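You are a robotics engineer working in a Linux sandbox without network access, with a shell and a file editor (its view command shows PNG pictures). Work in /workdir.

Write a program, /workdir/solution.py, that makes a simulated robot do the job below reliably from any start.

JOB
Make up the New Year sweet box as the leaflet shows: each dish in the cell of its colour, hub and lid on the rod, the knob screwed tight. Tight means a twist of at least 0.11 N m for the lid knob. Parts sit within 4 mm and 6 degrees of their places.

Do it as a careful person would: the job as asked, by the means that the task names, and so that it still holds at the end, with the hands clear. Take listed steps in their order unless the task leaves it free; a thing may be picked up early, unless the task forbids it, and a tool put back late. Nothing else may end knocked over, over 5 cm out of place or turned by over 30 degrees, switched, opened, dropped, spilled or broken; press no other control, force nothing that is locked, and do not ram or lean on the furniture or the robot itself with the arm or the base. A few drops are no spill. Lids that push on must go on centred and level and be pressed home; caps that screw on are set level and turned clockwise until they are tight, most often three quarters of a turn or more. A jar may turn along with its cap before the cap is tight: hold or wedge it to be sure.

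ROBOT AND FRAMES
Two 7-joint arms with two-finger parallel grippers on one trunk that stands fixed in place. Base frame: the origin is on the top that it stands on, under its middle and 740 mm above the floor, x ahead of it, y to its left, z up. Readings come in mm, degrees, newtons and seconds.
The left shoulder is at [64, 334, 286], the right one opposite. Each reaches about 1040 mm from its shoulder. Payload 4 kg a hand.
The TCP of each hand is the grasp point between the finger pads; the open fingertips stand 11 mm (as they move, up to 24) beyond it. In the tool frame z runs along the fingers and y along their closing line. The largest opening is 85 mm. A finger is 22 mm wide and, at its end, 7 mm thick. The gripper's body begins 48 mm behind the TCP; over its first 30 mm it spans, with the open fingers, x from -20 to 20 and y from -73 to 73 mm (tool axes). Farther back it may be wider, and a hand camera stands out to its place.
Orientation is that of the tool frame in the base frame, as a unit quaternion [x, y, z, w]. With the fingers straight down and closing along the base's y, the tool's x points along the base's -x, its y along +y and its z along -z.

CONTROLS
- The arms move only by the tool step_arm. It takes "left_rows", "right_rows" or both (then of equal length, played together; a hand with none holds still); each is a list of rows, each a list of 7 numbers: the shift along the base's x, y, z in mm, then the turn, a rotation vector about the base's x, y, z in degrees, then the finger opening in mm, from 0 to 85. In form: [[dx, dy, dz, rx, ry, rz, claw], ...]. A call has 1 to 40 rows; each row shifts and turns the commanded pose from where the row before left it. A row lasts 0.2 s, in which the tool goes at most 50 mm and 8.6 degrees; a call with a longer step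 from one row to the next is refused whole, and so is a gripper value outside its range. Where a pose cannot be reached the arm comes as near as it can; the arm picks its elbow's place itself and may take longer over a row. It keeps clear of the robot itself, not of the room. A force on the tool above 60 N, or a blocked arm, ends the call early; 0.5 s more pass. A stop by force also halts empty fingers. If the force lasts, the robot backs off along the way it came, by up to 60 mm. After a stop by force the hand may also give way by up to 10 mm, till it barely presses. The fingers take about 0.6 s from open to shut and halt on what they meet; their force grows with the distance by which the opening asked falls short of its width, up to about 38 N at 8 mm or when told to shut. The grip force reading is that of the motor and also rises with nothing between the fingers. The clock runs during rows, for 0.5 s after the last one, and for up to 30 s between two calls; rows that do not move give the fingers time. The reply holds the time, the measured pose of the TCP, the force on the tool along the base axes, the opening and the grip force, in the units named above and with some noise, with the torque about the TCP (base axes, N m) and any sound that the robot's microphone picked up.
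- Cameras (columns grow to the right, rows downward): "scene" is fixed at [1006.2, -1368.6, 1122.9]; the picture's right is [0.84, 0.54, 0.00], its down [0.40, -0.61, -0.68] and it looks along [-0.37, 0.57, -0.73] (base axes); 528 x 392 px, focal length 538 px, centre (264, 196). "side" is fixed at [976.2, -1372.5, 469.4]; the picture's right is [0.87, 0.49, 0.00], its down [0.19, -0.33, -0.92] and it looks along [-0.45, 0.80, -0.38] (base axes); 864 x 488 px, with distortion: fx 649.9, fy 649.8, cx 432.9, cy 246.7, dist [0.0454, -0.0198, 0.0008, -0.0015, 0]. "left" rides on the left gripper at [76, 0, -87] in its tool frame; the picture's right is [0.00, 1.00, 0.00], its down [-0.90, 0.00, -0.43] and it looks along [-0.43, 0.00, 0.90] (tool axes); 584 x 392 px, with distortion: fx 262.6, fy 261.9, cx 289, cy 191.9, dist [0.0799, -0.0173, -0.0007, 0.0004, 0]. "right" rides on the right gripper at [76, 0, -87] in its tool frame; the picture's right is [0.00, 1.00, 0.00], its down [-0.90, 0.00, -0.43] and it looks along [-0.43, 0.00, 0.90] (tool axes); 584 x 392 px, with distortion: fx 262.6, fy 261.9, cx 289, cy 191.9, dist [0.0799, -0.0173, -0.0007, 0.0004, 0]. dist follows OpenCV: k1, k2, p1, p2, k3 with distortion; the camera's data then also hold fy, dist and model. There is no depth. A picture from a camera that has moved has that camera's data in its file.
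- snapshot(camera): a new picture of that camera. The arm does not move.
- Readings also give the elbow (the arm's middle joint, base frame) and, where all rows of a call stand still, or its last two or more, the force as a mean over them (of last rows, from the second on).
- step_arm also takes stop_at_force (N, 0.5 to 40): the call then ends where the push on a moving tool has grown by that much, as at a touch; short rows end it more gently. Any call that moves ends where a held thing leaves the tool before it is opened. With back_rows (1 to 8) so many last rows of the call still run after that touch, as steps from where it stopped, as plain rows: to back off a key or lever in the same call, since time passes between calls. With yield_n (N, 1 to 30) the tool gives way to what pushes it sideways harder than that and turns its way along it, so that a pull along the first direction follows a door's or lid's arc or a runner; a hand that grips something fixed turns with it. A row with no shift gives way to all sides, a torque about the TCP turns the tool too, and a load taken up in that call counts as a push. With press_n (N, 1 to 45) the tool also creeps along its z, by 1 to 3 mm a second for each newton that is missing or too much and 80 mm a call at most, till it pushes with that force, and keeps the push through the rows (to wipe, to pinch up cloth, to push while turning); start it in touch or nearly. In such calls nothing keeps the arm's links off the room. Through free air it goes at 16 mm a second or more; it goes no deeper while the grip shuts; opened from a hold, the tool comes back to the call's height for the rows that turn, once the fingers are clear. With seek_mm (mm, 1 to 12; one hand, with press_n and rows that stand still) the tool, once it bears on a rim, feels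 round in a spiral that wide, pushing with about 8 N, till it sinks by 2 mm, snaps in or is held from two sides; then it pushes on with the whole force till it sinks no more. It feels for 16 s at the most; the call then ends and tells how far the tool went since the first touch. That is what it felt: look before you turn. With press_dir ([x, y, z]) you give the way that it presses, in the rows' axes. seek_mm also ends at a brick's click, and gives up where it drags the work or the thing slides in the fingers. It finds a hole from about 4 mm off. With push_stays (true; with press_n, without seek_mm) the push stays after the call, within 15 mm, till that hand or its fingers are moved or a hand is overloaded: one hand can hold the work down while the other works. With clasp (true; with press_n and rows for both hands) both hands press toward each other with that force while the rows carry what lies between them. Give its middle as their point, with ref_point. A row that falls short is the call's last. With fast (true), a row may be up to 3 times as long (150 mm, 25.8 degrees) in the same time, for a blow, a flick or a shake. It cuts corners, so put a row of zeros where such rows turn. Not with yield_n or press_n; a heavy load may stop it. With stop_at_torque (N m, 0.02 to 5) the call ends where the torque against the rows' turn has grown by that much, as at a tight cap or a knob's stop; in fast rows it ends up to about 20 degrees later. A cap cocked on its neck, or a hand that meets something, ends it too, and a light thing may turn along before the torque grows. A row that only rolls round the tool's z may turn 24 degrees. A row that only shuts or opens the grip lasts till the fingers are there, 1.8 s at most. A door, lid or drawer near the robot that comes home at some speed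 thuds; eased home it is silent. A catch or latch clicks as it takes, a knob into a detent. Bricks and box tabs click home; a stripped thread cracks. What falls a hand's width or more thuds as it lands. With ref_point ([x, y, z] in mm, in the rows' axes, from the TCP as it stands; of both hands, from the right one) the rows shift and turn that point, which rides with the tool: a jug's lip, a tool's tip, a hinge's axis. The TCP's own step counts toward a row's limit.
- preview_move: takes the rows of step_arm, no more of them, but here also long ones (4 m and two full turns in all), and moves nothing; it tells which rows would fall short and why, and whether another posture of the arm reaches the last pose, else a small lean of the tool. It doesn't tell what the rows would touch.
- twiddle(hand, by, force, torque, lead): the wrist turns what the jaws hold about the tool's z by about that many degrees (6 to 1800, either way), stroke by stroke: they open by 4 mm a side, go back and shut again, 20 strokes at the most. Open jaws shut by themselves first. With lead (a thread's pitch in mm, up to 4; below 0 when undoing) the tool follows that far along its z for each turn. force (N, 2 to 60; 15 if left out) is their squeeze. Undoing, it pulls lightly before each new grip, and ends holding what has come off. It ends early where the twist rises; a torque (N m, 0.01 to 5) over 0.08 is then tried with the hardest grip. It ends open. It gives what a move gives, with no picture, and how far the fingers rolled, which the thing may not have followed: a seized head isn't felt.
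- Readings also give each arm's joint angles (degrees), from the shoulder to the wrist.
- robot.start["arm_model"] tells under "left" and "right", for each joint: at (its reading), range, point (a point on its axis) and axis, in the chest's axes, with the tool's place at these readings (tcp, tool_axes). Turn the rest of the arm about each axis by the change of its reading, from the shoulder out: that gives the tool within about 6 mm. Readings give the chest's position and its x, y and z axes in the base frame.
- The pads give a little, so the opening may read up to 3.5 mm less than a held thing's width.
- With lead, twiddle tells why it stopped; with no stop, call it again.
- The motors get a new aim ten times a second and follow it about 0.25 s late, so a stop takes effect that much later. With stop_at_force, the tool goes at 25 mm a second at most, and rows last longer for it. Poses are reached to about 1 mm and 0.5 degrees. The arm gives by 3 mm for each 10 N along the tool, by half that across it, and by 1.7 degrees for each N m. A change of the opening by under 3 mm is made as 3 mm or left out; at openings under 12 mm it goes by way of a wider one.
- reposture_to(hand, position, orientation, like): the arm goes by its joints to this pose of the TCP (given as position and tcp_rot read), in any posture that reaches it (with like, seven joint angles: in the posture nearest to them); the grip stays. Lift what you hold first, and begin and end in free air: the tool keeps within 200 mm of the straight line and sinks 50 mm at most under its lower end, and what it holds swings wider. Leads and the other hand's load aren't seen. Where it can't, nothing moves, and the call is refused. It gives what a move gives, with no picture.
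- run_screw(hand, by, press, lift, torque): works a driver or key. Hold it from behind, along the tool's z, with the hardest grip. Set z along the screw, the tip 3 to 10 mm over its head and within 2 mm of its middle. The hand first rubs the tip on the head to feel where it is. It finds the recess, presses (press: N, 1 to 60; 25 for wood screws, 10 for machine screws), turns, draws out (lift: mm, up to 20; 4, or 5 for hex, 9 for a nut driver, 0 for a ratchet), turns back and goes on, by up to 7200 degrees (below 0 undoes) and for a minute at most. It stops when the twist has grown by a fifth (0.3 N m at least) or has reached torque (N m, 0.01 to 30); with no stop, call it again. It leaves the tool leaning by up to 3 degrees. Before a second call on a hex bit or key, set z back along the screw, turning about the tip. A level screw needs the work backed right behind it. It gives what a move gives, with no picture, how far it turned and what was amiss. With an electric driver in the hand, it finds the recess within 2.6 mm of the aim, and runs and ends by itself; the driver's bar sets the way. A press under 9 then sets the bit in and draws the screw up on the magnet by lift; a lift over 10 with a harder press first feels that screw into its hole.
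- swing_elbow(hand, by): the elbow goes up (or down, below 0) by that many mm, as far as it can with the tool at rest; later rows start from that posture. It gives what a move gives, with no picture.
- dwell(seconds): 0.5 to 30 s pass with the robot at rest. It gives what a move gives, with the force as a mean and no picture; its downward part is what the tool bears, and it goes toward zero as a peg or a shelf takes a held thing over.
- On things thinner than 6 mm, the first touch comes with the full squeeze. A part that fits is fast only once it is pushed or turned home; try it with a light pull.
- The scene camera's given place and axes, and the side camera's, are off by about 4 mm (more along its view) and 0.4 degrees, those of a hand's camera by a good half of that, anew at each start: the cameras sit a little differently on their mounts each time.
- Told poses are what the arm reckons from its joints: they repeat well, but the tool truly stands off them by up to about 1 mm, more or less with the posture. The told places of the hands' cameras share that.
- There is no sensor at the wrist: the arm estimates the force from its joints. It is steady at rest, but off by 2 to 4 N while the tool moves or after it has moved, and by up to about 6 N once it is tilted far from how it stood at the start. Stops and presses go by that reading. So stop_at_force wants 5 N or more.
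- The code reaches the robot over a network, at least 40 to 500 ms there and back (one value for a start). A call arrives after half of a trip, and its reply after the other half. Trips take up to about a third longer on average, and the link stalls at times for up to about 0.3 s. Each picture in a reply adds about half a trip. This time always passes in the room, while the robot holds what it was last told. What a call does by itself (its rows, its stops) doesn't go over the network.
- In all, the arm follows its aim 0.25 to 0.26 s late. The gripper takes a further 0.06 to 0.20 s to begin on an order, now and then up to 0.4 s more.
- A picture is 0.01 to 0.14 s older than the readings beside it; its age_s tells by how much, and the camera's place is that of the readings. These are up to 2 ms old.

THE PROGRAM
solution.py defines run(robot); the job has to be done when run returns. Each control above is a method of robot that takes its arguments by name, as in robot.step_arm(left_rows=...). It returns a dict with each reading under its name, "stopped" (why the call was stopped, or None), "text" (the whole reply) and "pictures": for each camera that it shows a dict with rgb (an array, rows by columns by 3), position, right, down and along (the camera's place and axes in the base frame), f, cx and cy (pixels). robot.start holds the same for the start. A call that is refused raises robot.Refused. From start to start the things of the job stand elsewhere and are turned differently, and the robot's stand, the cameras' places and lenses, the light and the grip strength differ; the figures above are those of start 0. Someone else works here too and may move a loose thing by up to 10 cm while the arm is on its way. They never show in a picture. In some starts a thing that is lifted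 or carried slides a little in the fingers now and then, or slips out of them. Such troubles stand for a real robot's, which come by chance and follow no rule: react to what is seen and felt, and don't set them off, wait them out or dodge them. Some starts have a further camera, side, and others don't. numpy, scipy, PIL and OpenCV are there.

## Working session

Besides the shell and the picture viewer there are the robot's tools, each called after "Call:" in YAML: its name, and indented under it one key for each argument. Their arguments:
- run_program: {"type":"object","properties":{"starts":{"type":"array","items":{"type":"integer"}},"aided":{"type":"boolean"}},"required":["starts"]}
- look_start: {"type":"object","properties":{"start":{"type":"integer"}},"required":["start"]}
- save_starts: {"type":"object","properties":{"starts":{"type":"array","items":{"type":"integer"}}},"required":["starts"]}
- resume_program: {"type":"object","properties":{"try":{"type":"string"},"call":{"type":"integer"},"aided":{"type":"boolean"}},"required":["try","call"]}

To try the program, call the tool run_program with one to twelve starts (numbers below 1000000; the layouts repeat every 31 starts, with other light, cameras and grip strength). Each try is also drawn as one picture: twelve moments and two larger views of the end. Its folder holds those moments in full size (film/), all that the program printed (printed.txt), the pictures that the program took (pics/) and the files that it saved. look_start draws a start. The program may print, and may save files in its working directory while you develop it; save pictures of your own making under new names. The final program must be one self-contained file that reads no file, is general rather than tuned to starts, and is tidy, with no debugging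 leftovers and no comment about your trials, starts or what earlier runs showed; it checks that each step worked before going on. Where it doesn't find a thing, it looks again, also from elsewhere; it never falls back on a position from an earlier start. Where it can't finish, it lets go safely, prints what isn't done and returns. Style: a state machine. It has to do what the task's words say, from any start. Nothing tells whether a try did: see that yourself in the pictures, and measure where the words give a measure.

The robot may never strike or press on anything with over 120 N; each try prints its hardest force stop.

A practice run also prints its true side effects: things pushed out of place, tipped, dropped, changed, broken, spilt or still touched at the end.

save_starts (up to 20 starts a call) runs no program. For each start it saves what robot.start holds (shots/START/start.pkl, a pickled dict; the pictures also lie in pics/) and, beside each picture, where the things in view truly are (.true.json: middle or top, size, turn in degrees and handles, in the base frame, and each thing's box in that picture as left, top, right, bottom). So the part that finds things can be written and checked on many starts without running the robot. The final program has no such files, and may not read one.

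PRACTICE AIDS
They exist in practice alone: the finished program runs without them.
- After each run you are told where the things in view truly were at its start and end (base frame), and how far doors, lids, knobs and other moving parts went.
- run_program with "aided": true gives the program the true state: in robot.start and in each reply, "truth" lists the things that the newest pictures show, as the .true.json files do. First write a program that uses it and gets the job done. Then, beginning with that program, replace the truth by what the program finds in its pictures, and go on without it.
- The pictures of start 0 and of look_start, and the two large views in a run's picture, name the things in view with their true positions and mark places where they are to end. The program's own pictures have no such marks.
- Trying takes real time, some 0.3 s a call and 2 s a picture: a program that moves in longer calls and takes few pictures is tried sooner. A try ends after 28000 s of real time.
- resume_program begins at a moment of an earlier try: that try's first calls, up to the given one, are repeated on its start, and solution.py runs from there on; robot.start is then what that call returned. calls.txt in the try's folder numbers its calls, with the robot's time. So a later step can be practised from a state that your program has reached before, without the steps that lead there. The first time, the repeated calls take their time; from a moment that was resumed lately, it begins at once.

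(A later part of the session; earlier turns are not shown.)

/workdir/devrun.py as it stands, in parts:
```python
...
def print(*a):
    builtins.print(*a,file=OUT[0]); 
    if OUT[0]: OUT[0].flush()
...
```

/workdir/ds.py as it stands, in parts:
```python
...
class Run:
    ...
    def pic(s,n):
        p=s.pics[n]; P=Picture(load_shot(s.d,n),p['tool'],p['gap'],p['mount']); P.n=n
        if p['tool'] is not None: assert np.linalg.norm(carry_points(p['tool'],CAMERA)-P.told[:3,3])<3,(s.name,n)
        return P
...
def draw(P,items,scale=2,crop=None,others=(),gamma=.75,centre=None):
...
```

Call:
run_program:
  starts: [1,2,3,4,5,7]
  aided: true

```text
start 1: the program ran to its end; ended at 933 s after 431 calls; force stops 0; side effects: none; picture: runs/017_start1/film.png
truly, at the start (base frame, mm): red date dish middle [446.0, -497.0, 32.0], turned 43.0 degrees; melon seed dish middle [211.0, -422.0, 32.0], turned 83.0 degrees; green raisin dish middle [505.0, -261.0, 24.0], turned -122.0 degrees; kumquat dish middle [358.0, -653.0, 30.0], turned -149.0 degrees; peanut dish middle [308.0, -358.0, 32.0], turned 39.0 degrees; lotus seed dish middle [504.0, -405.0, 32.0], turned -143.0 degrees; dried plum dish middle [312.0, -550.0, 32.0], turned 124.0 degrees; haw candy dish middle [413.0, -192.0, 28.0], turned -118.0 degrees; centre hub middle [452.0, -722.0, 33.0], turned -162.0 degrees; sweet box lid middle [776.0, -776.0, 28.0], turned -45.0 degrees; lid knob middle [596.0, -810.0, 19.0], turned 58.0 degrees; end board middle [366.0, 83.0, 30.0], turned -45.0 degrees; back board middle [392.0, 109.0, 30.0], turned -45.0 degrees; end board middle [341.0, 58.0, 30.0], turned -45.0 degrees; labelled board middle [315.0, 33.0, 30.0], turned -45.0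 degrees; sweet box leaflet middle [671.0, -157.0, 145.0], turned -40.0 degrees
truly, at the end (base frame, mm): red date dish middle [446.0, -497.0, 32.0], turned 43.0 degrees; melon seed dish middle [211.0, -422.0, 32.0], turned 83.0 degrees; green raisin dish middle [505.0, -261.0, 24.0], turned -122.0 degrees; kumquat dish middle [608.0, -666.0, 48.0], turned -1.0 degrees; peanut dish middle [308.0, -358.0, 32.0], turned 39.0 degrees; lotus seed dish middle [504.0, -405.0, 32.0], turned -143.0 degrees; dried plum dish middle [312.0, -550.0, 32.0], turned 124.0 degrees; haw candy dish middle [413.0, -192.0, 28.0], turned -118.0 degrees; centre hub middle [577.0, -606.0, 39.0], turned -144.0 degrees; sweet box lid middle [776.0, -776.0, 28.0], turned -45.0 degrees; lid knob middle [596.0, -810.0, 19.0], turned 58.0 degrees; round sweet box middle [577.0, -605.0, 50.0], turned -45.0 degrees; sweet box board middle [552.0, -602.0, 4.0], turned -45.0 degrees; end board middle [366.0, 83.0, 30.0], turned -45.0 degrees; end board middle [341.0, 58.0, 30.0], turned -45.0 degrees; labelled board middle [315.0, 33.0, 30.0], turned -45.0 degrees
INJECT drop hub at 0.93: (576.3 -604.8 103.8) yaw 24.8 tilt 0.5, 1 from tray
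place, hub: it slipped out of the fingers
   TRACE hub true [577.0, -606.0, 39.0] tilt 0 (1 from tray) -> err [-0.  1. -1.] tilt 0
INJECT drop kumquat dish at 0.82: (611.4 -620.8 104.8) yaw 22.1 tilt 1.2, 38 from tray
place, kumquat dish: it slipped out of the fingers
   TRACE kumquat dish true [608.0, -666.0, 48.0] tilt 84 (68 from tray) -> None
trace, kumquat dish: it is not where it fell
search, kumquat dish: it is nowhere to be seen
   TRACE kumquat dish true [608.0, -666.0, 48.0] tilt 84 (68 from tray) -> None
trace, kumquat dish: it is not where it fell
search, kumquat dish: it is nowhere to be seen
   TRACE kumquat dish true [608.0, -666.0, 48.0] tilt 84 (68 from tray) -> None
trace, kumquat dish: it is not where it fell
search, kumquat dish: it is nowhere to be seen
   TRACE kumquat dish true [608.0, -666.0, 48.0] tilt 84 (68 from tray) -> None
trace, kumquat dish: it is not where it fell
search, kumquat dish: it is nowhere to be seen
   TRACE kumquat dish true [608.0, -666.0, 48.0] tilt 84 (68 from tray) -> None
trace, kumquat dish: it is not where it fell
search, kumquat dish: it is nowhere to be seen
   TRACE kumquat dish true [608.0, -666.0, 48.0] tilt 84 (68 from tray) -> None
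trace, kumquat dish: it is not where it fell
search, kumquat dish: it is nowhere to be seen
not done: the kumquat dish is not in place; the green raisin dish is not in place; the melon seed dish is not in place; the red date dish is not in place; the haw candy dish is not in place; the dried plum dish is not in place; the lotus seed dish is not in place; the peanut dish is not in place; the lid is not in place; the knob is not in place; the knob is not screwed tight
END calls 431 pics 138 sim 933 real 944 setbacks 14 tight False

start 2: the program ran to its end; ended at 961 s after 557 calls; force stops 0; side effects: none; picture: runs/017_start2/film.png
truly, at the start (base frame, mm): red date dish middle [446.0, -497.0, 32.0], turned 43.0 degrees; melon seed dish middle [172.0, -379.0, 28.0], turned -4.0 degrees; green raisin dish middle [499.0, -290.0, 29.0], turned 133.0 degrees; kumquat dish middle [322.0, -630.0, 29.0], turned 88.0 degrees; peanut dish middle [308.0, -358.0, 32.0], turned 39.0 degrees; lotus seed dish middle [520.0, -391.0, 32.0], turned 44.0 degrees; dried plum dish middle [306.0, -498.0, 32.0], turned 38.0 degrees; haw candy dish middle [351.0, -254.0, 32.0], turned 141.0 degrees; centre hub middle [378.0, -427.0, 33.0], turned -45.0 degrees; sweet box lid middle [776.0, -776.0, 28.0], turned -45.0 degrees; lid knob middle [491.0, -744.0, 19.0], turned -158.0 degrees; round sweet box middle [577.0, -605.0, 50.0], turned -45.0 degrees; sweet box board middle [552.0, -602.0, 4.0], turned -45.0 degrees; end board middle [366.0, 83.0, 30.0], turned -45.0 degrees; back board middle [392.0, 109.0, 30.0], turned -45.0 degrees; end board middle [341.0, 58.0, 30.0], turned -45.0 degrees
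truly, at the end (base frame, mm): red date dish middle [446.0, -497.0, 32.0], turned 43.0 degrees; melon seed dish middle [172.0, -379.0, 28.0], turned -4.0 degrees; green raisin dish middle [499.0, -290.0, 29.0], turned 133.0 degrees; kumquat dish middle [322.0, -630.0, 29.0], turned 88.0 degrees; peanut dish middle [308.0, -358.0, 32.0], turned 39.0 degrees; lotus seed dish middle [520.0, -391.0, 32.0], turned 44.0 degrees; dried plum dish middle [306.0, -498.0, 32.0], turned 38.0 degrees; haw candy dish middle [351.0, -254.0, 32.0], turned 141.0 degrees; centre hub middle [424.0, -416.0, 35.0], turned 51.0 degrees; sweet box lid middle [776.0, -776.0, 28.0], turned -45.0 degrees; lid knob middle [491.0, -744.0, 19.0], turned -158.0 degrees; round sweet box middle [577.0, -605.0, 50.0], turned -45.0 degrees; sweet box board middle [552.0, -602.0, 4.0], turned -45.0 degrees; end board middle [366.0, 83.0, 30.0], turned -45.0 degrees; end board middle [341.0, 58.0, 30.0], turned -45.0 degrees; back board middle [392.0, 109.0, 30.0], turned -45.0 degrees
INJECT drop hub at 0.35: (449.2 -476.7 82.2) yaw -4.4 tilt 0.1, 181 from tray
place, hub: it slipped out of the fingers
   TRACE hub true [424.0, -416.0, 35.0] tilt 90 (243 from tray) -> None
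trace, hub: it is not where it fell
search, hub: it is nowhere to be seen
   TRACE hub true [424.0, -416.0, 35.0] tilt 90 (243 from tray) -> None
trace, hub: it is not where it fell
locate, hub: it is not where it was last seen
search, hub: it is nowhere to be seen
search, hub: it is nowhere to be seen
search, hub: it is nowhere to be seen
search, hub: it is nowhere to be seen
search, hub: it is nowhere to be seen
search, hub: it is nowhere to be seen
locate, hub: it is not where it was last seen
search, hub: it is nowhere to be seen
not done: the hub is not in place; the kumquat dish is not in place; the green raisin dish is not in place; the melon seed dish is not in place; the red date dish is not in place; the haw candy dish is not in place; the dried plum dish is not in place; the lotus seed dish is not in place; the peanut dish is not in place; the lid is not in place; the knob is not in place; the knob is not screwed tight
END calls 557 pics 182 sim 961 real 852 setbacks 13 tight False

start 3: the program ran to its end; ended at 1053 s after 494 calls; force stops 0; side effects: none; picture: runs/017_start3/film.png
truly, at the start (base frame, mm): red date dish middle [446.0, -497.0, 32.0], turned 43.0 degrees; melon seed dish middle [171.0, -431.0, 32.0], turned 169.0 degrees; green raisin dish middle [462.0, -341.0, 32.0], turned 135.0 degrees; kumquat dish middle [393.0, -685.0, 31.0], turned -66.0 degrees; peanut dish middle [308.0, -358.0, 32.0], turned 39.0 degrees; lotus seed dish middle [650.0, -373.0, 24.0], turned -13.0 degrees; dried plum dish middle [306.0, -498.0, 32.0], turned 38.0 degrees; haw candy dish middle [378.0, -288.0, 32.0], turned 42.0 degrees; centre hub middle [378.0, -427.0, 33.0], turned -45.0 degrees; sweet box lid middle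 [776.0, -776.0, 28.0], turned -45.0 degrees; lid knob middle [511.0, -820.0, 11.0], turned 63.0 degrees; sweet box leaflet middle [703.0, -112.0, 145.0], turned -42.0 degrees; labelled board middle [315.0, 33.0, 30.0], turned -45.0 degrees; end board middle [341.0, 58.0, 30.0], turned -45.0 degrees; end board middle [366.0, 83.0, 30.0], turned -45.0 degrees; back board middle [392.0, 109.0, 30.0], turned -45.0 degrees
truly, at the end (base frame, mm): red date dish middle [531.0, -652.0, 38.0], turned -135.0 degrees; melon seed dish middle [576.0, -673.0, 38.0], turned -91.0 degrees; green raisin dish middle [623.0, -652.0, 38.0], turned -45.0 degrees; kumquat dish middle [643.0, -606.0, 38.0], turned 0.0 degrees; peanut dish middle [623.0, -560.0, 38.0], turned 45.0 degrees; lotus seed dish middle [577.0, -540.0, 38.0], turned 90.0 degrees; dried plum dish middle [530.0, -559.0, 38.0], turned 135.0 degrees; haw candy dish middle [509.0, -606.0, 38.0], turned -179.0 degrees; centre hub middle [577.0, -606.0, 39.0], turned -72.0 degrees; sweet box lid middle [576.0, -606.0, 62.0], turned -7.0 degrees; lid knob middle [577.0, -605.0, 93.0], turned 83.0 degrees; round sweet box middle [577.0, -605.0, 50.0], turned -45.0 degrees; sweet box board middle [552.0, -602.0, 4.0], turned -45.0 degrees; labelled board middle [315.0, 33.0, 30.0], turned -45.0 degrees; end board middle [341.0, 58.0, 30.0], turned -45.0 degrees; end board middle [366.0, 83.0, 30.0], turned -45.0 degrees
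place, hub: it slipped out of the fingers
   TRACE hub true [371.0, -424.0, 33.0] tilt 0 (274 from tray) -> err [-1. -0. -1.] tilt 1
INJECT drop green raisin dish at 0.47: (563.7 -465.9 104.1) yaw 47.9 tilt 0.3, 140 from tray
place, green raisin dish: it slipped out of the fingers
   TRACE green raisin dish true [550.0, -470.0, 32.0] tilt 0 (138 from tray) -> err [0. 1. 0.] tilt 1
INJECT drop melon seed dish at 0.98: (577.5 -672.9 103.2) yaw -89.7 tilt 0.1, 68 from tray
place, melon seed dish: it slipped out of the fingers
   TRACE melon seed dish true [576.0, -673.0, 38.0] tilt 0 (68 from tray) -> err [ 1.  2. -0.] tilt 0
INJECT drop red date dish at 0.86: (526.6 -641.9 103.9) yaw -146.5 tilt 0.3, 62 from tray
place, red date dish: it slipped out of the fingers
   TRACE red date dish true [525.0, -642.0, 46.0] tilt 13 (64 from tray) -> err [-0. -0.  0.] tilt 12
pick, dried plum dish: it has moved
INJECT drop dried plum dish at 0.85: (530.1 -557.5 103.9) yaw 135.0 tilt 0.2, 67 from tray
place, dried plum dish: it slipped out of the fingers
   TRACE dried plum dish true [528.0, -559.0, 44.0] tilt 10 (67 from tray) -> err [-0.  0.  1.] tilt 11
INJECT drop lotus seed dish at 0.37: (647.9 -388.8 75.2) yaw -4.0 tilt 0.5, 228 from tray
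place, lotus seed dish: it slipped out of the fingers
   TRACE lotus seed dish true [626.0, -390.0, 26.0] tilt 8 (221 from tray) -> err [ 0. -1.  0.] tilt 8
INJECT drop lid at 0.68: (612.2 -631.7 103.7) yaw 34.1 tilt 0.2, 44 from tray
place, lid: it slipped out of the fingers
   TRACE lid true [639.0, -652.0, 63.0] tilt 20 (77 from tray) -> err [-63.  46.  -4.] tilt 1
pick, lid: the fingers met something on the way down
   TRACE lid true [643.0, -660.0, 61.0] tilt 19 (85 from tray) -> err [-66.  55.  -3.] tilt 1
pick, lid: the arm was held up on its way
recover, lid: the arm was held up on its way
   TRACE lid true [646.0, -662.0, 61.0] tilt 18 (89 from tray) -> err [-0.  0.  1.] tilt 18
place, lid: it slipped out of the fingers
   TRACE lid true [645.0, -659.0, 61.0] tilt 19 (86 from tray) -> err [-69.  53.  -2.] tilt 1
pick, lid: the fingers met something on the way down
   TRACE lid true [656.0, -652.0, 60.0] tilt 18 (91 from tray) -> err [-79.  47.  -2.] tilt 0
pick, lid: the fingers met something on the way down
   TRACE lid true [658.0, -653.0, 60.0] tilt 18 (94 from tray) -> err [0. 0. 0.] tilt 18
the box is made up and its knob is tight
END calls 494 pics 108 sim 1053 real 1316 setbacks 14 tight True

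start 4: the program ran to its end; ended at 1008 s after 484 calls; force stops 0; side effects: none; picture: runs/017_start4/film.png
truly, at the start (base frame, mm): red date dish middle [446.0, -497.0, 32.0], turned 43.0 degrees; melon seed dish middle [207.0, -441.0, 32.0], turned -175.0 degrees; green raisin dish middle [448.0, -357.0, 32.0], turned 48.0 degrees; kumquat dish middle [554.0, -809.0, 32.0], turned 138.0 degrees; peanut dish middle [308.0, -358.0, 32.0], turned 39.0 degrees; lotus seed dish middle [517.0, -426.0, 32.0], turned 35.0 degrees; dried plum dish middle [306.0, -498.0, 32.0], turned 38.0 degrees; haw candy dish middle [392.0, -209.0, 32.0], turned 128.0 degrees; centre hub middle [378.0, -427.0, 33.0], turned -45.0 degrees; sweet box lid middle [838.0, -705.0, 28.0], turned -138.0 degrees; lid knob middle [492.0, -725.0, 19.0], turned 99.0 degrees; sweet box leaflet middle [730.0, -108.0, 145.0], turned -41.0 degrees; back board middle [392.0, 109.0, 30.0], turned -45.0 degrees; end board middle [366.0, 83.0, 30.0], turned -45.0 degrees; end board middle [341.0, 58.0, 30.0], turned -45.0 degrees; labelled board middle [315.0, 33.0, 30.0], turned -45.0 degrees
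truly, at the end (base frame, mm): red date dish middle [531.0, -652.0, 38.0], turned -135.0 degrees; melon seed dish middle [577.0, -671.0, 38.0], turned -90.0 degrees; green raisin dish middle [624.0, -652.0, 38.0], turned -45.0 degrees; kumquat dish middle [644.0, -605.0, 38.0], turned 0.0 degrees; peanut dish middle [624.0, -558.0, 38.0], turned 45.0 degrees; lotus seed dish middle [576.0, -539.0, 38.0], turned 90.0 degrees; dried plum dish middle [531.0, -558.0, 38.0], turned 135.0 degrees; haw candy dish middle [512.0, -605.0, 38.0], turned -180.0 degrees; centre hub middle [578.0, -605.0, 39.0], turned -65.0 degrees; sweet box lid middle [578.0, -605.0, 62.0], turned -142.0 degrees; lid knob middle [577.0, -605.0, 93.0], turned 112.0 degrees; round sweet box middle [577.0, -605.0, 50.0], turned -45.0 degrees; sweet box board middle [552.0, -602.0, 4.0], turned -45.0 degrees; end board middle [366.0, 83.0, 30.0], turned -45.0 degrees; back board middle [392.0, 109.0, 30.0], turned -45.0 degrees; end board middle [341.0, 58.0, 30.0], turned -45.0 degrees
INJECT drop green raisin dish at 0.25: (490.8 -393.3 77.9) yaw 31.6 tilt 0.2, 229 from tray
place, green raisin dish: it slipped out of the fingers
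   TRACE green raisin dish true [476.0, -366.0, 39.0] tilt 33 (260 from tray) -> err [ 0.  0. -0.] tilt 33
INJECT drop melon seed dish at 0.77: (536.9 -649.6 104.4) yaw -98.6 tilt 0.4, 61 from tray
place, melon seed dish: it slipped out of the fingers
   TRACE melon seed dish true [531.0, -643.0, 51.0] tilt 26 (61 from tray) -> err [ 1.  0. -0.] tilt 26
INJECT drop lotus seed dish at 0.41: (545.8 -467.6 104.1) yaw 56.2 tilt 0.3, 141 from tray
place, lotus seed dish: it slipped out of the fingers
   TRACE lotus seed dish true [530.0, -478.0, 32.0] tilt 0 (136 from tray) -> err [-0.  1. -1.] tilt 1
place, peanut dish: it slipped out of the fingers
   TRACE peanut dish true [290.0, -370.0, 32.0] tilt 0 (371 from tray) -> err [ 0.  0. -0.] tilt 1
place, peanut dish: it slipped out of the fingers
   TRACE peanut dish true [398.0, -416.0, 32.0] tilt 0 (260 from tray) -> err [ 1.  0. -1.] tilt 1
INJECT drop lid at 0.73: (599.5 -613.0 104.5) yaw -17.9 tilt 0.0, 23 from tray
place, lid: it slipped out of the fingers
   TRACE lid true [631.0, -626.0, 67.0] tilt 22 (57 from tray) -> err [-54.  22.  -9.] tilt 0
pick, lid: the fingers met something on the way down
   TRACE lid true [661.0, -615.0, 62.0] tilt 19 (84 from tray) -> None
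trace, lid: it is not where it fell
search, lid: it is nowhere to be seen
   TRACE lid true [661.0, -615.0, 62.0] tilt 19 (84 from tray) -> err [-83.  10.  -4.] tilt 0
pick, lid: the fingers met something on the way down
   TRACE lid true [662.0, -615.0, 61.0] tilt 19 (85 from tray) -> err [0. 1. 1.] tilt 19
the box is made up and its knob is tight
END calls 484 pics 116 sim 1008 real 1231 setbacks 10 tight True

start 5: the program ran to its end; ended at 716 s after 408 calls; force stops 0; side effects: none; picture: runs/017_start5/film.png
truly, at the start (base frame, mm): red date dish middle [454.0, -82.0, 31.0], turned 60.0 degrees; melon seed dish middle [458.0, -382.0, 30.0], turned 2.0 degrees; green raisin dish middle [201.0, -220.0, 32.0], turned 95.0 degrees; kumquat dish middle [386.0, -183.0, 32.0], turned -172.0 degrees; peanut dish middle [286.0, -379.0, 32.0], turned 174.0 degrees; lotus seed dish middle [95.0, -195.0, 28.0], turned 178.0 degrees; dried plum dish middle [386.0, -281.0, 32.0], turned 173.0 degrees; haw candy dish middle [183.0, -388.0, 32.0], turned -111.0 degrees; centre hub middle [285.0, -281.0, 33.0], turned 90.0 degrees; sweet box lid middle [250.0, 248.0, 28.0], turned 90.0 degrees; lid knob middle [422.0, 254.0, 19.0], turned -167.0 degrees; round sweet box middle [270.0, -14.0, 50.0], turned 90.0 degrees; sweet box board middle [285.0, -34.0, 4.0], turned 90.0 degrees
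truly, at the end (base frame, mm): red date dish middle [455.0, -82.0, 31.0], turned 60.0 degrees; melon seed dish middle [478.0, -185.0, 21.0], turned -47.0 degrees; green raisin dish middle [269.0, 54.0, 38.0], turned 90.0 degrees; kumquat dish middle [223.0, 33.0, 38.0], turned 135.0 degrees; peanut dish middle [286.0, -379.0, 32.0], turned 174.0 degrees; lotus seed dish middle [95.0, -195.0, 28.0], turned 178.0 degrees; dried plum dish middle [386.0, -281.0, 32.0], turned 173.0 degrees; haw candy dish middle [183.0, -388.0, 32.0], turned -111.0 degrees; centre hub middle [270.0, -13.0, 39.0], turned 155.0 degrees; sweet box lid middle [250.0, 248.0, 28.0], turned 90.0 degrees; lid knob middle [422.0, 254.0, 19.0], turned -167.0 degrees; round sweet box middle [270.0, -14.0, 50.0], turned 90.0 degrees; sweet box board middle [285.0, -34.0, 4.0], turned 90.0 degrees; bag tray middle [145.0, -625.0, 22.0], turned 90.0 degrees; labelled board middle [4.0, -650.0, 30.0], turned 90.0 degrees
INJECT drop green raisin dish at 0.66: (271.6 -12.0 104.2) yaw 91.0 tilt 0.1, 2 from tray
place, green raisin dish: it slipped out of the fingers
   TRACE green raisin dish true [272.0, -81.0, 47.0] tilt 18 (67 from tray) -> err [ 0.  0. -1.] tilt 17
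INJECT drop melon seed dish at 0.56: (435.1 -129.7 94.8) yaw 26.0 tilt 6.0, 202 from tray
place, melon seed dish: it slipped out of the fingers
   TRACE melon seed dish true [478.0, -185.0, 21.0] tilt 134 (270 from tray) -> None
trace, melon seed dish: it is not where it fell
search, melon seed dish: the arm was held up on its way
search, melon seed dish: the arm was held up on its way
search, melon seed dish: the arm was held up on its way
search, melon seed dish: it is nowhere to be seen
study_tray, melon seed dish: the views of the tray disagree
study_tray, melon seed dish: the views of the tray disagree
study_tray, melon seed dish: the views of the tray disagree
study_tray, melon seed dish: the views of the tray disagree
study_tray, melon seed dish: the views of the tray disagree
study_tray, melon seed dish: the views of the tray disagree
study_tray, melon seed dish: the views of the tray disagree
not done: the melon seed dish is not in place; the red date dish is not in place; the haw candy dish is not in place; the dried plum dish is not in place; the lotus seed dish is not in place; the peanut dish is not in place; the lid is not in place; the knob is not in place; the knob is not screwed tight
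END calls 408 pics 105 sim 716 real 741 setbacks 14 tight False

start 7: the program ran to its end; ended at 407 s after 269 calls; force stops 0; side effects: none; picture: runs/017_start7/film.png
truly, at the start (base frame, mm): red date dish middle [446.0, -497.0, 32.0], turned 43.0 degrees; melon seed dish middle [167.0, -398.0, 29.0], turned -83.0 degrees; green raisin dish middle [448.0, -357.0, 32.0], turned 48.0 degrees; kumquat dish middle [443.0, -697.0, 32.0], turned 50.0 degrees; peanut dish middle [308.0, -358.0, 32.0], turned 39.0 degrees; lotus seed dish middle [558.0, -335.0, 28.0], turned -157.0 degrees; dried plum dish middle [321.0, -625.0, 29.0], turned 38.0 degrees; haw candy dish middle [422.0, -244.0, 32.0], turned -139.0 degrees; centre hub middle [378.0, -427.0, 33.0], turned -45.0 degrees; sweet box lid middle [791.0, -752.0, 28.0], turned 46.0 degrees; lid knob middle [492.0, -767.0, 19.0], turned 109.0 degrees; end board middle [366.0, 83.0, 30.0], turned -45.0 degrees; back board middle [392.0, 109.0, 30.0], turned -45.0 degrees; end board middle [341.0, 58.0, 30.0], turned -45.0 degrees; labelled board middle [315.0, 33.0, 30.0], turned -45.0 degrees; sweet box leaflet middle [680.0, -155.0, 145.0], turned -49.0 degrees
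truly, at the end (base frame, mm): red date dish middle [445.0, -498.0, 32.0], turned 43.0 degrees; melon seed dish middle [167.0, -398.0, 29.0], turned -83.0 degrees; green raisin dish middle [447.0, -354.0, 32.0], turned 46.0 degrees; kumquat dish middle [443.0, -697.0, 32.0], turned 50.0 degrees; peanut dish middle [308.0, -358.0, 32.0], turned 39.0 degrees; lotus seed dish middle [558.0, -335.0, 28.0], turned -157.0 degrees; dried plum dish middle [321.0, -625.0, 29.0], turned 38.0 degrees; haw candy dish middle [422.0, -244.0, 32.0], turned -139.0 degrees; centre hub middle [472.0, -431.0, 35.0], turned 31.0 degrees; sweet box lid middle [791.0, -752.0, 28.0], turned 46.0 degrees; lid knob middle [492.0, -767.0, 19.0], turned 109.0 degrees; round sweet box middle [577.0, -605.0, 50.0], turned -45.0 degrees; sweet box board middle [552.0, -602.0, 4.0], turned -45.0 degrees; end board middle [366.0, 83.0, 30.0], turned -45.0 degrees; end board middle [341.0, 58.0, 30.0], turned -45.0 degrees; back board middle [392.0, 109.0, 30.0], turned -45.0 degrees
INJECT drop hub at 0.43: (466.4 -491.2 86.5) yaw -8.1 tilt 0.3, 158 from tray
place, hub: it slipped out of the fingers
   TRACE hub true [472.0, -431.0, 35.0] tilt 90 (203 from tray) -> None
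trace, hub: it is not where it fell
locate, hub: it is not where it was last seen
locate, hub: it is not where it was last seen
locate, hub: it is not where it was last seen
locate, hub: it is not where it was last seen
locate, hub: it is not where it was last seen
search, hub: it is nowhere to be seen
locate, hub: it is not where it was last seen
locate, hub: it is not where it was last seen
locate, hub: it is not where it was last seen
locate, hub: it is not where it was last seen
locate, hub: it is not where it was last seen
not done: the hub is not in place; the kumquat dish is not in place; the green raisin dish is not in place; the melon seed dish is not in place; the red date dish is not in place; the haw candy dish is not in place; the dried plum dish is not in place; the lotus seed dish is not in place; the peanut dish is not in place; the lid is not in place; the knob is not in place; the knob is not screwed tight
END calls 269 pics 81 sim 407 real 405 setbacks 13 tight False
```

```bash
cd /workdir; cat mont.py | head -20; cat > tr1.py <<'E'
from ds import *
def cases(pattern='017_*'):
    out=[]
    for d in sorted(glob.glob('runs/'+pattern)):
        R=Run(d[5:]); start,log=pickle.load(open(d+'/log.pkl','rb')); seen=set()
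        for f in R.fits:
            if f['who']=='trace' and tuple(f['pics']) not in seen:
                seen.add(tuple(f['pics'])); key={'hub':'hub','lid':'box lid'}.get(f['part'],f['part'])
                t=[v for k,v in f['truth'].items() if key in k][0]
                out.append((R,f,t))
    return out
if __name__=='__main__':
    ims=[]; last=None
    for R,f,t in cases():
        k=(R.name,f['part'],t['tilt']>60)
        if (t['tilt']>60 or f['part']=='lid') and k!=last:
            print(R.name,f['part'],f['pics'],t); last=k
            for n in f['pics']: ims.append(draw(R.pic(n),[],scale=3,crop=420 if f['part']!='lid' else 840,centre=t['centre']))
    ims=[cv2.resize(i,(380,380),interpolation=cv2.INTER_AREA) for i in ims]
    cv2.imwrite('v/tr1.png',np.vstack([np.hstack(ims[i:i+4]) for i in range(0,12,4)]))
E
python3 tr1.py
```

```text
import sys,cv2,numpy as np
def mont(files,out,cols,scale=1,labels=None):
    ims=[cv2.imread(f) if isinstance(f,str) else f for f in files]
    ims=[cv2.resize(i,None,fx=scale,fy=scale,interpolation=cv2.INTER_AREA if scale<1 else cv2.INTER_CUBIC) for i in ims]
    h=max(i.shape[0] for i in ims); w=max(i.shape[1] for i in ims)
    rows=(len(ims)+cols-1)//cols
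    M=np.zeros((rows*h,cols*w,3),np.uint8)
    for k,i in enumerate(ims):
        i=i.copy()
        if labels: cv2.putText(i,str(labels[k]),(4,18),0,0.6,(0,255,255),2)
        M[k//cols*h:k//cols*h+i.shape[0],k%cols*w:k%cols*w+i.shape[1]]=i
    cv2.imwrite(out,M)Traceback (most recent call last):
  File "/workdir/tr1.py", line 14, in <module>
    for R,f,t in cases():
                 ~~~~~^^
  File "/workdir/tr1.py", line 5, in cases
    R=Run(d[5:]); start,log=pickle.load(open(d+'/log.pkl','rb')); seen=set()
                                        ~~~~^^^^^^^^^^^^^^^^^^^
FileNotFoundError: [Errno 2] No such file or directory: 'runs/017_start1/log.pkl'
```

View /workdir/v/tr1.png

```text
The path /workdir/v/tr1.png does not exist. Please provide a valid path.
```

```bash
cd /workdir; ls -la runs/017_start1 runs/017_start7 | grep -v "^d"; sed -i "s/ start,log=pickle.load(open(d+'\/log.pkl','rb'));//" tr1.py; python3 tr1.py
```

```text
runs/017_start1:
total 3404
-rw-r--r--  1 agent agent    9441 Jan  1  1970 calls.txt
-rw-r--r--  1 agent agent 1517911 Jan  1  1970 film.png
-rw-r--r--  1 agent agent 1797496 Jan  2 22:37 fits.pkl
-rw-r--r--  1 agent agent    1821 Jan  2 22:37 printed.txt
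-rw-r--r--  1 agent agent     112 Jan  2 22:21 solution.py
-rw-r--r--  1 agent agent  117833 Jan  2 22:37 verbose.txt

runs/017_start7:
total 1980
-rw-r--r--  1 agent agent    5872 Jan  1  1970 calls.txt
-rw-r--r--  1 agent agent 1514890 Jan  1  1970 film.png
-rw-r--r--  1 agent agent  442718 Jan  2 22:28 fits.pkl
-rw-r--r--  1 agent agent    1193 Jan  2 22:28 printed.txt
-rw-r--r--  1 agent agent     112 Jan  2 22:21 solution.py
-rw-r--r--  1 agent agent   26686 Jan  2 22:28 verbose.txt
017_start1 kumquat dish [73, 76] {'name': 'kumquat dish', 'centre': [608.0, -666.0, 48.0], 'size': [68.0, 73.0, 47.0], 'yaw': -1.0, 'tilt': 84, 'foot_top_z': [4.0, 91.0]}
017_start2 hub [49, 52] {'name': 'centre hub', 'centre': [424.0, -416.0, 35.0], 'size': [58.0, 58.0, 49.0], 'yaw': 51.0, 'tilt': 90, 'foot_top_z': [-3.0, 73.0]}
017_start3 lid [351, 354] {'name': 'sweet box lid', 'centre': [639.0, -652.0, 63.0], 'size': [214.0, 214.0, 40.0], 'yaw': -21.0, 'tilt': 20, 'foot_top_z': [1.0, 125.0]}
017_start4 lid [336, 339] {'name': 'sweet box lid', 'centre': [631.0, -626.0, 67.0], 'size': [214.0, 214.0, 40.0], 'yaw': -154.0, 'tilt': 22, 'foot_top_z': [-9.0, 143.0]}
017_start5 melon seed dish [136, 139] {'name': 'melon seed dish', 'centre': [478.0, -185.0, 21.0], 'size': [68.0, 73.0, 47.0], 'yaw': -47.0, 'tilt': 134, 'foot_top_z': [-29.0, 71.0]}
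017_start7 hub [53, 56] {'name': 'centre hub', 'centre': [472.0, -431.0, 35.0], 'size': [58.0, 58.0, 49.0], 'yaw': 31.0, 'tilt': 90, 'foot_top_z': [-3.0, 73.0]}
```

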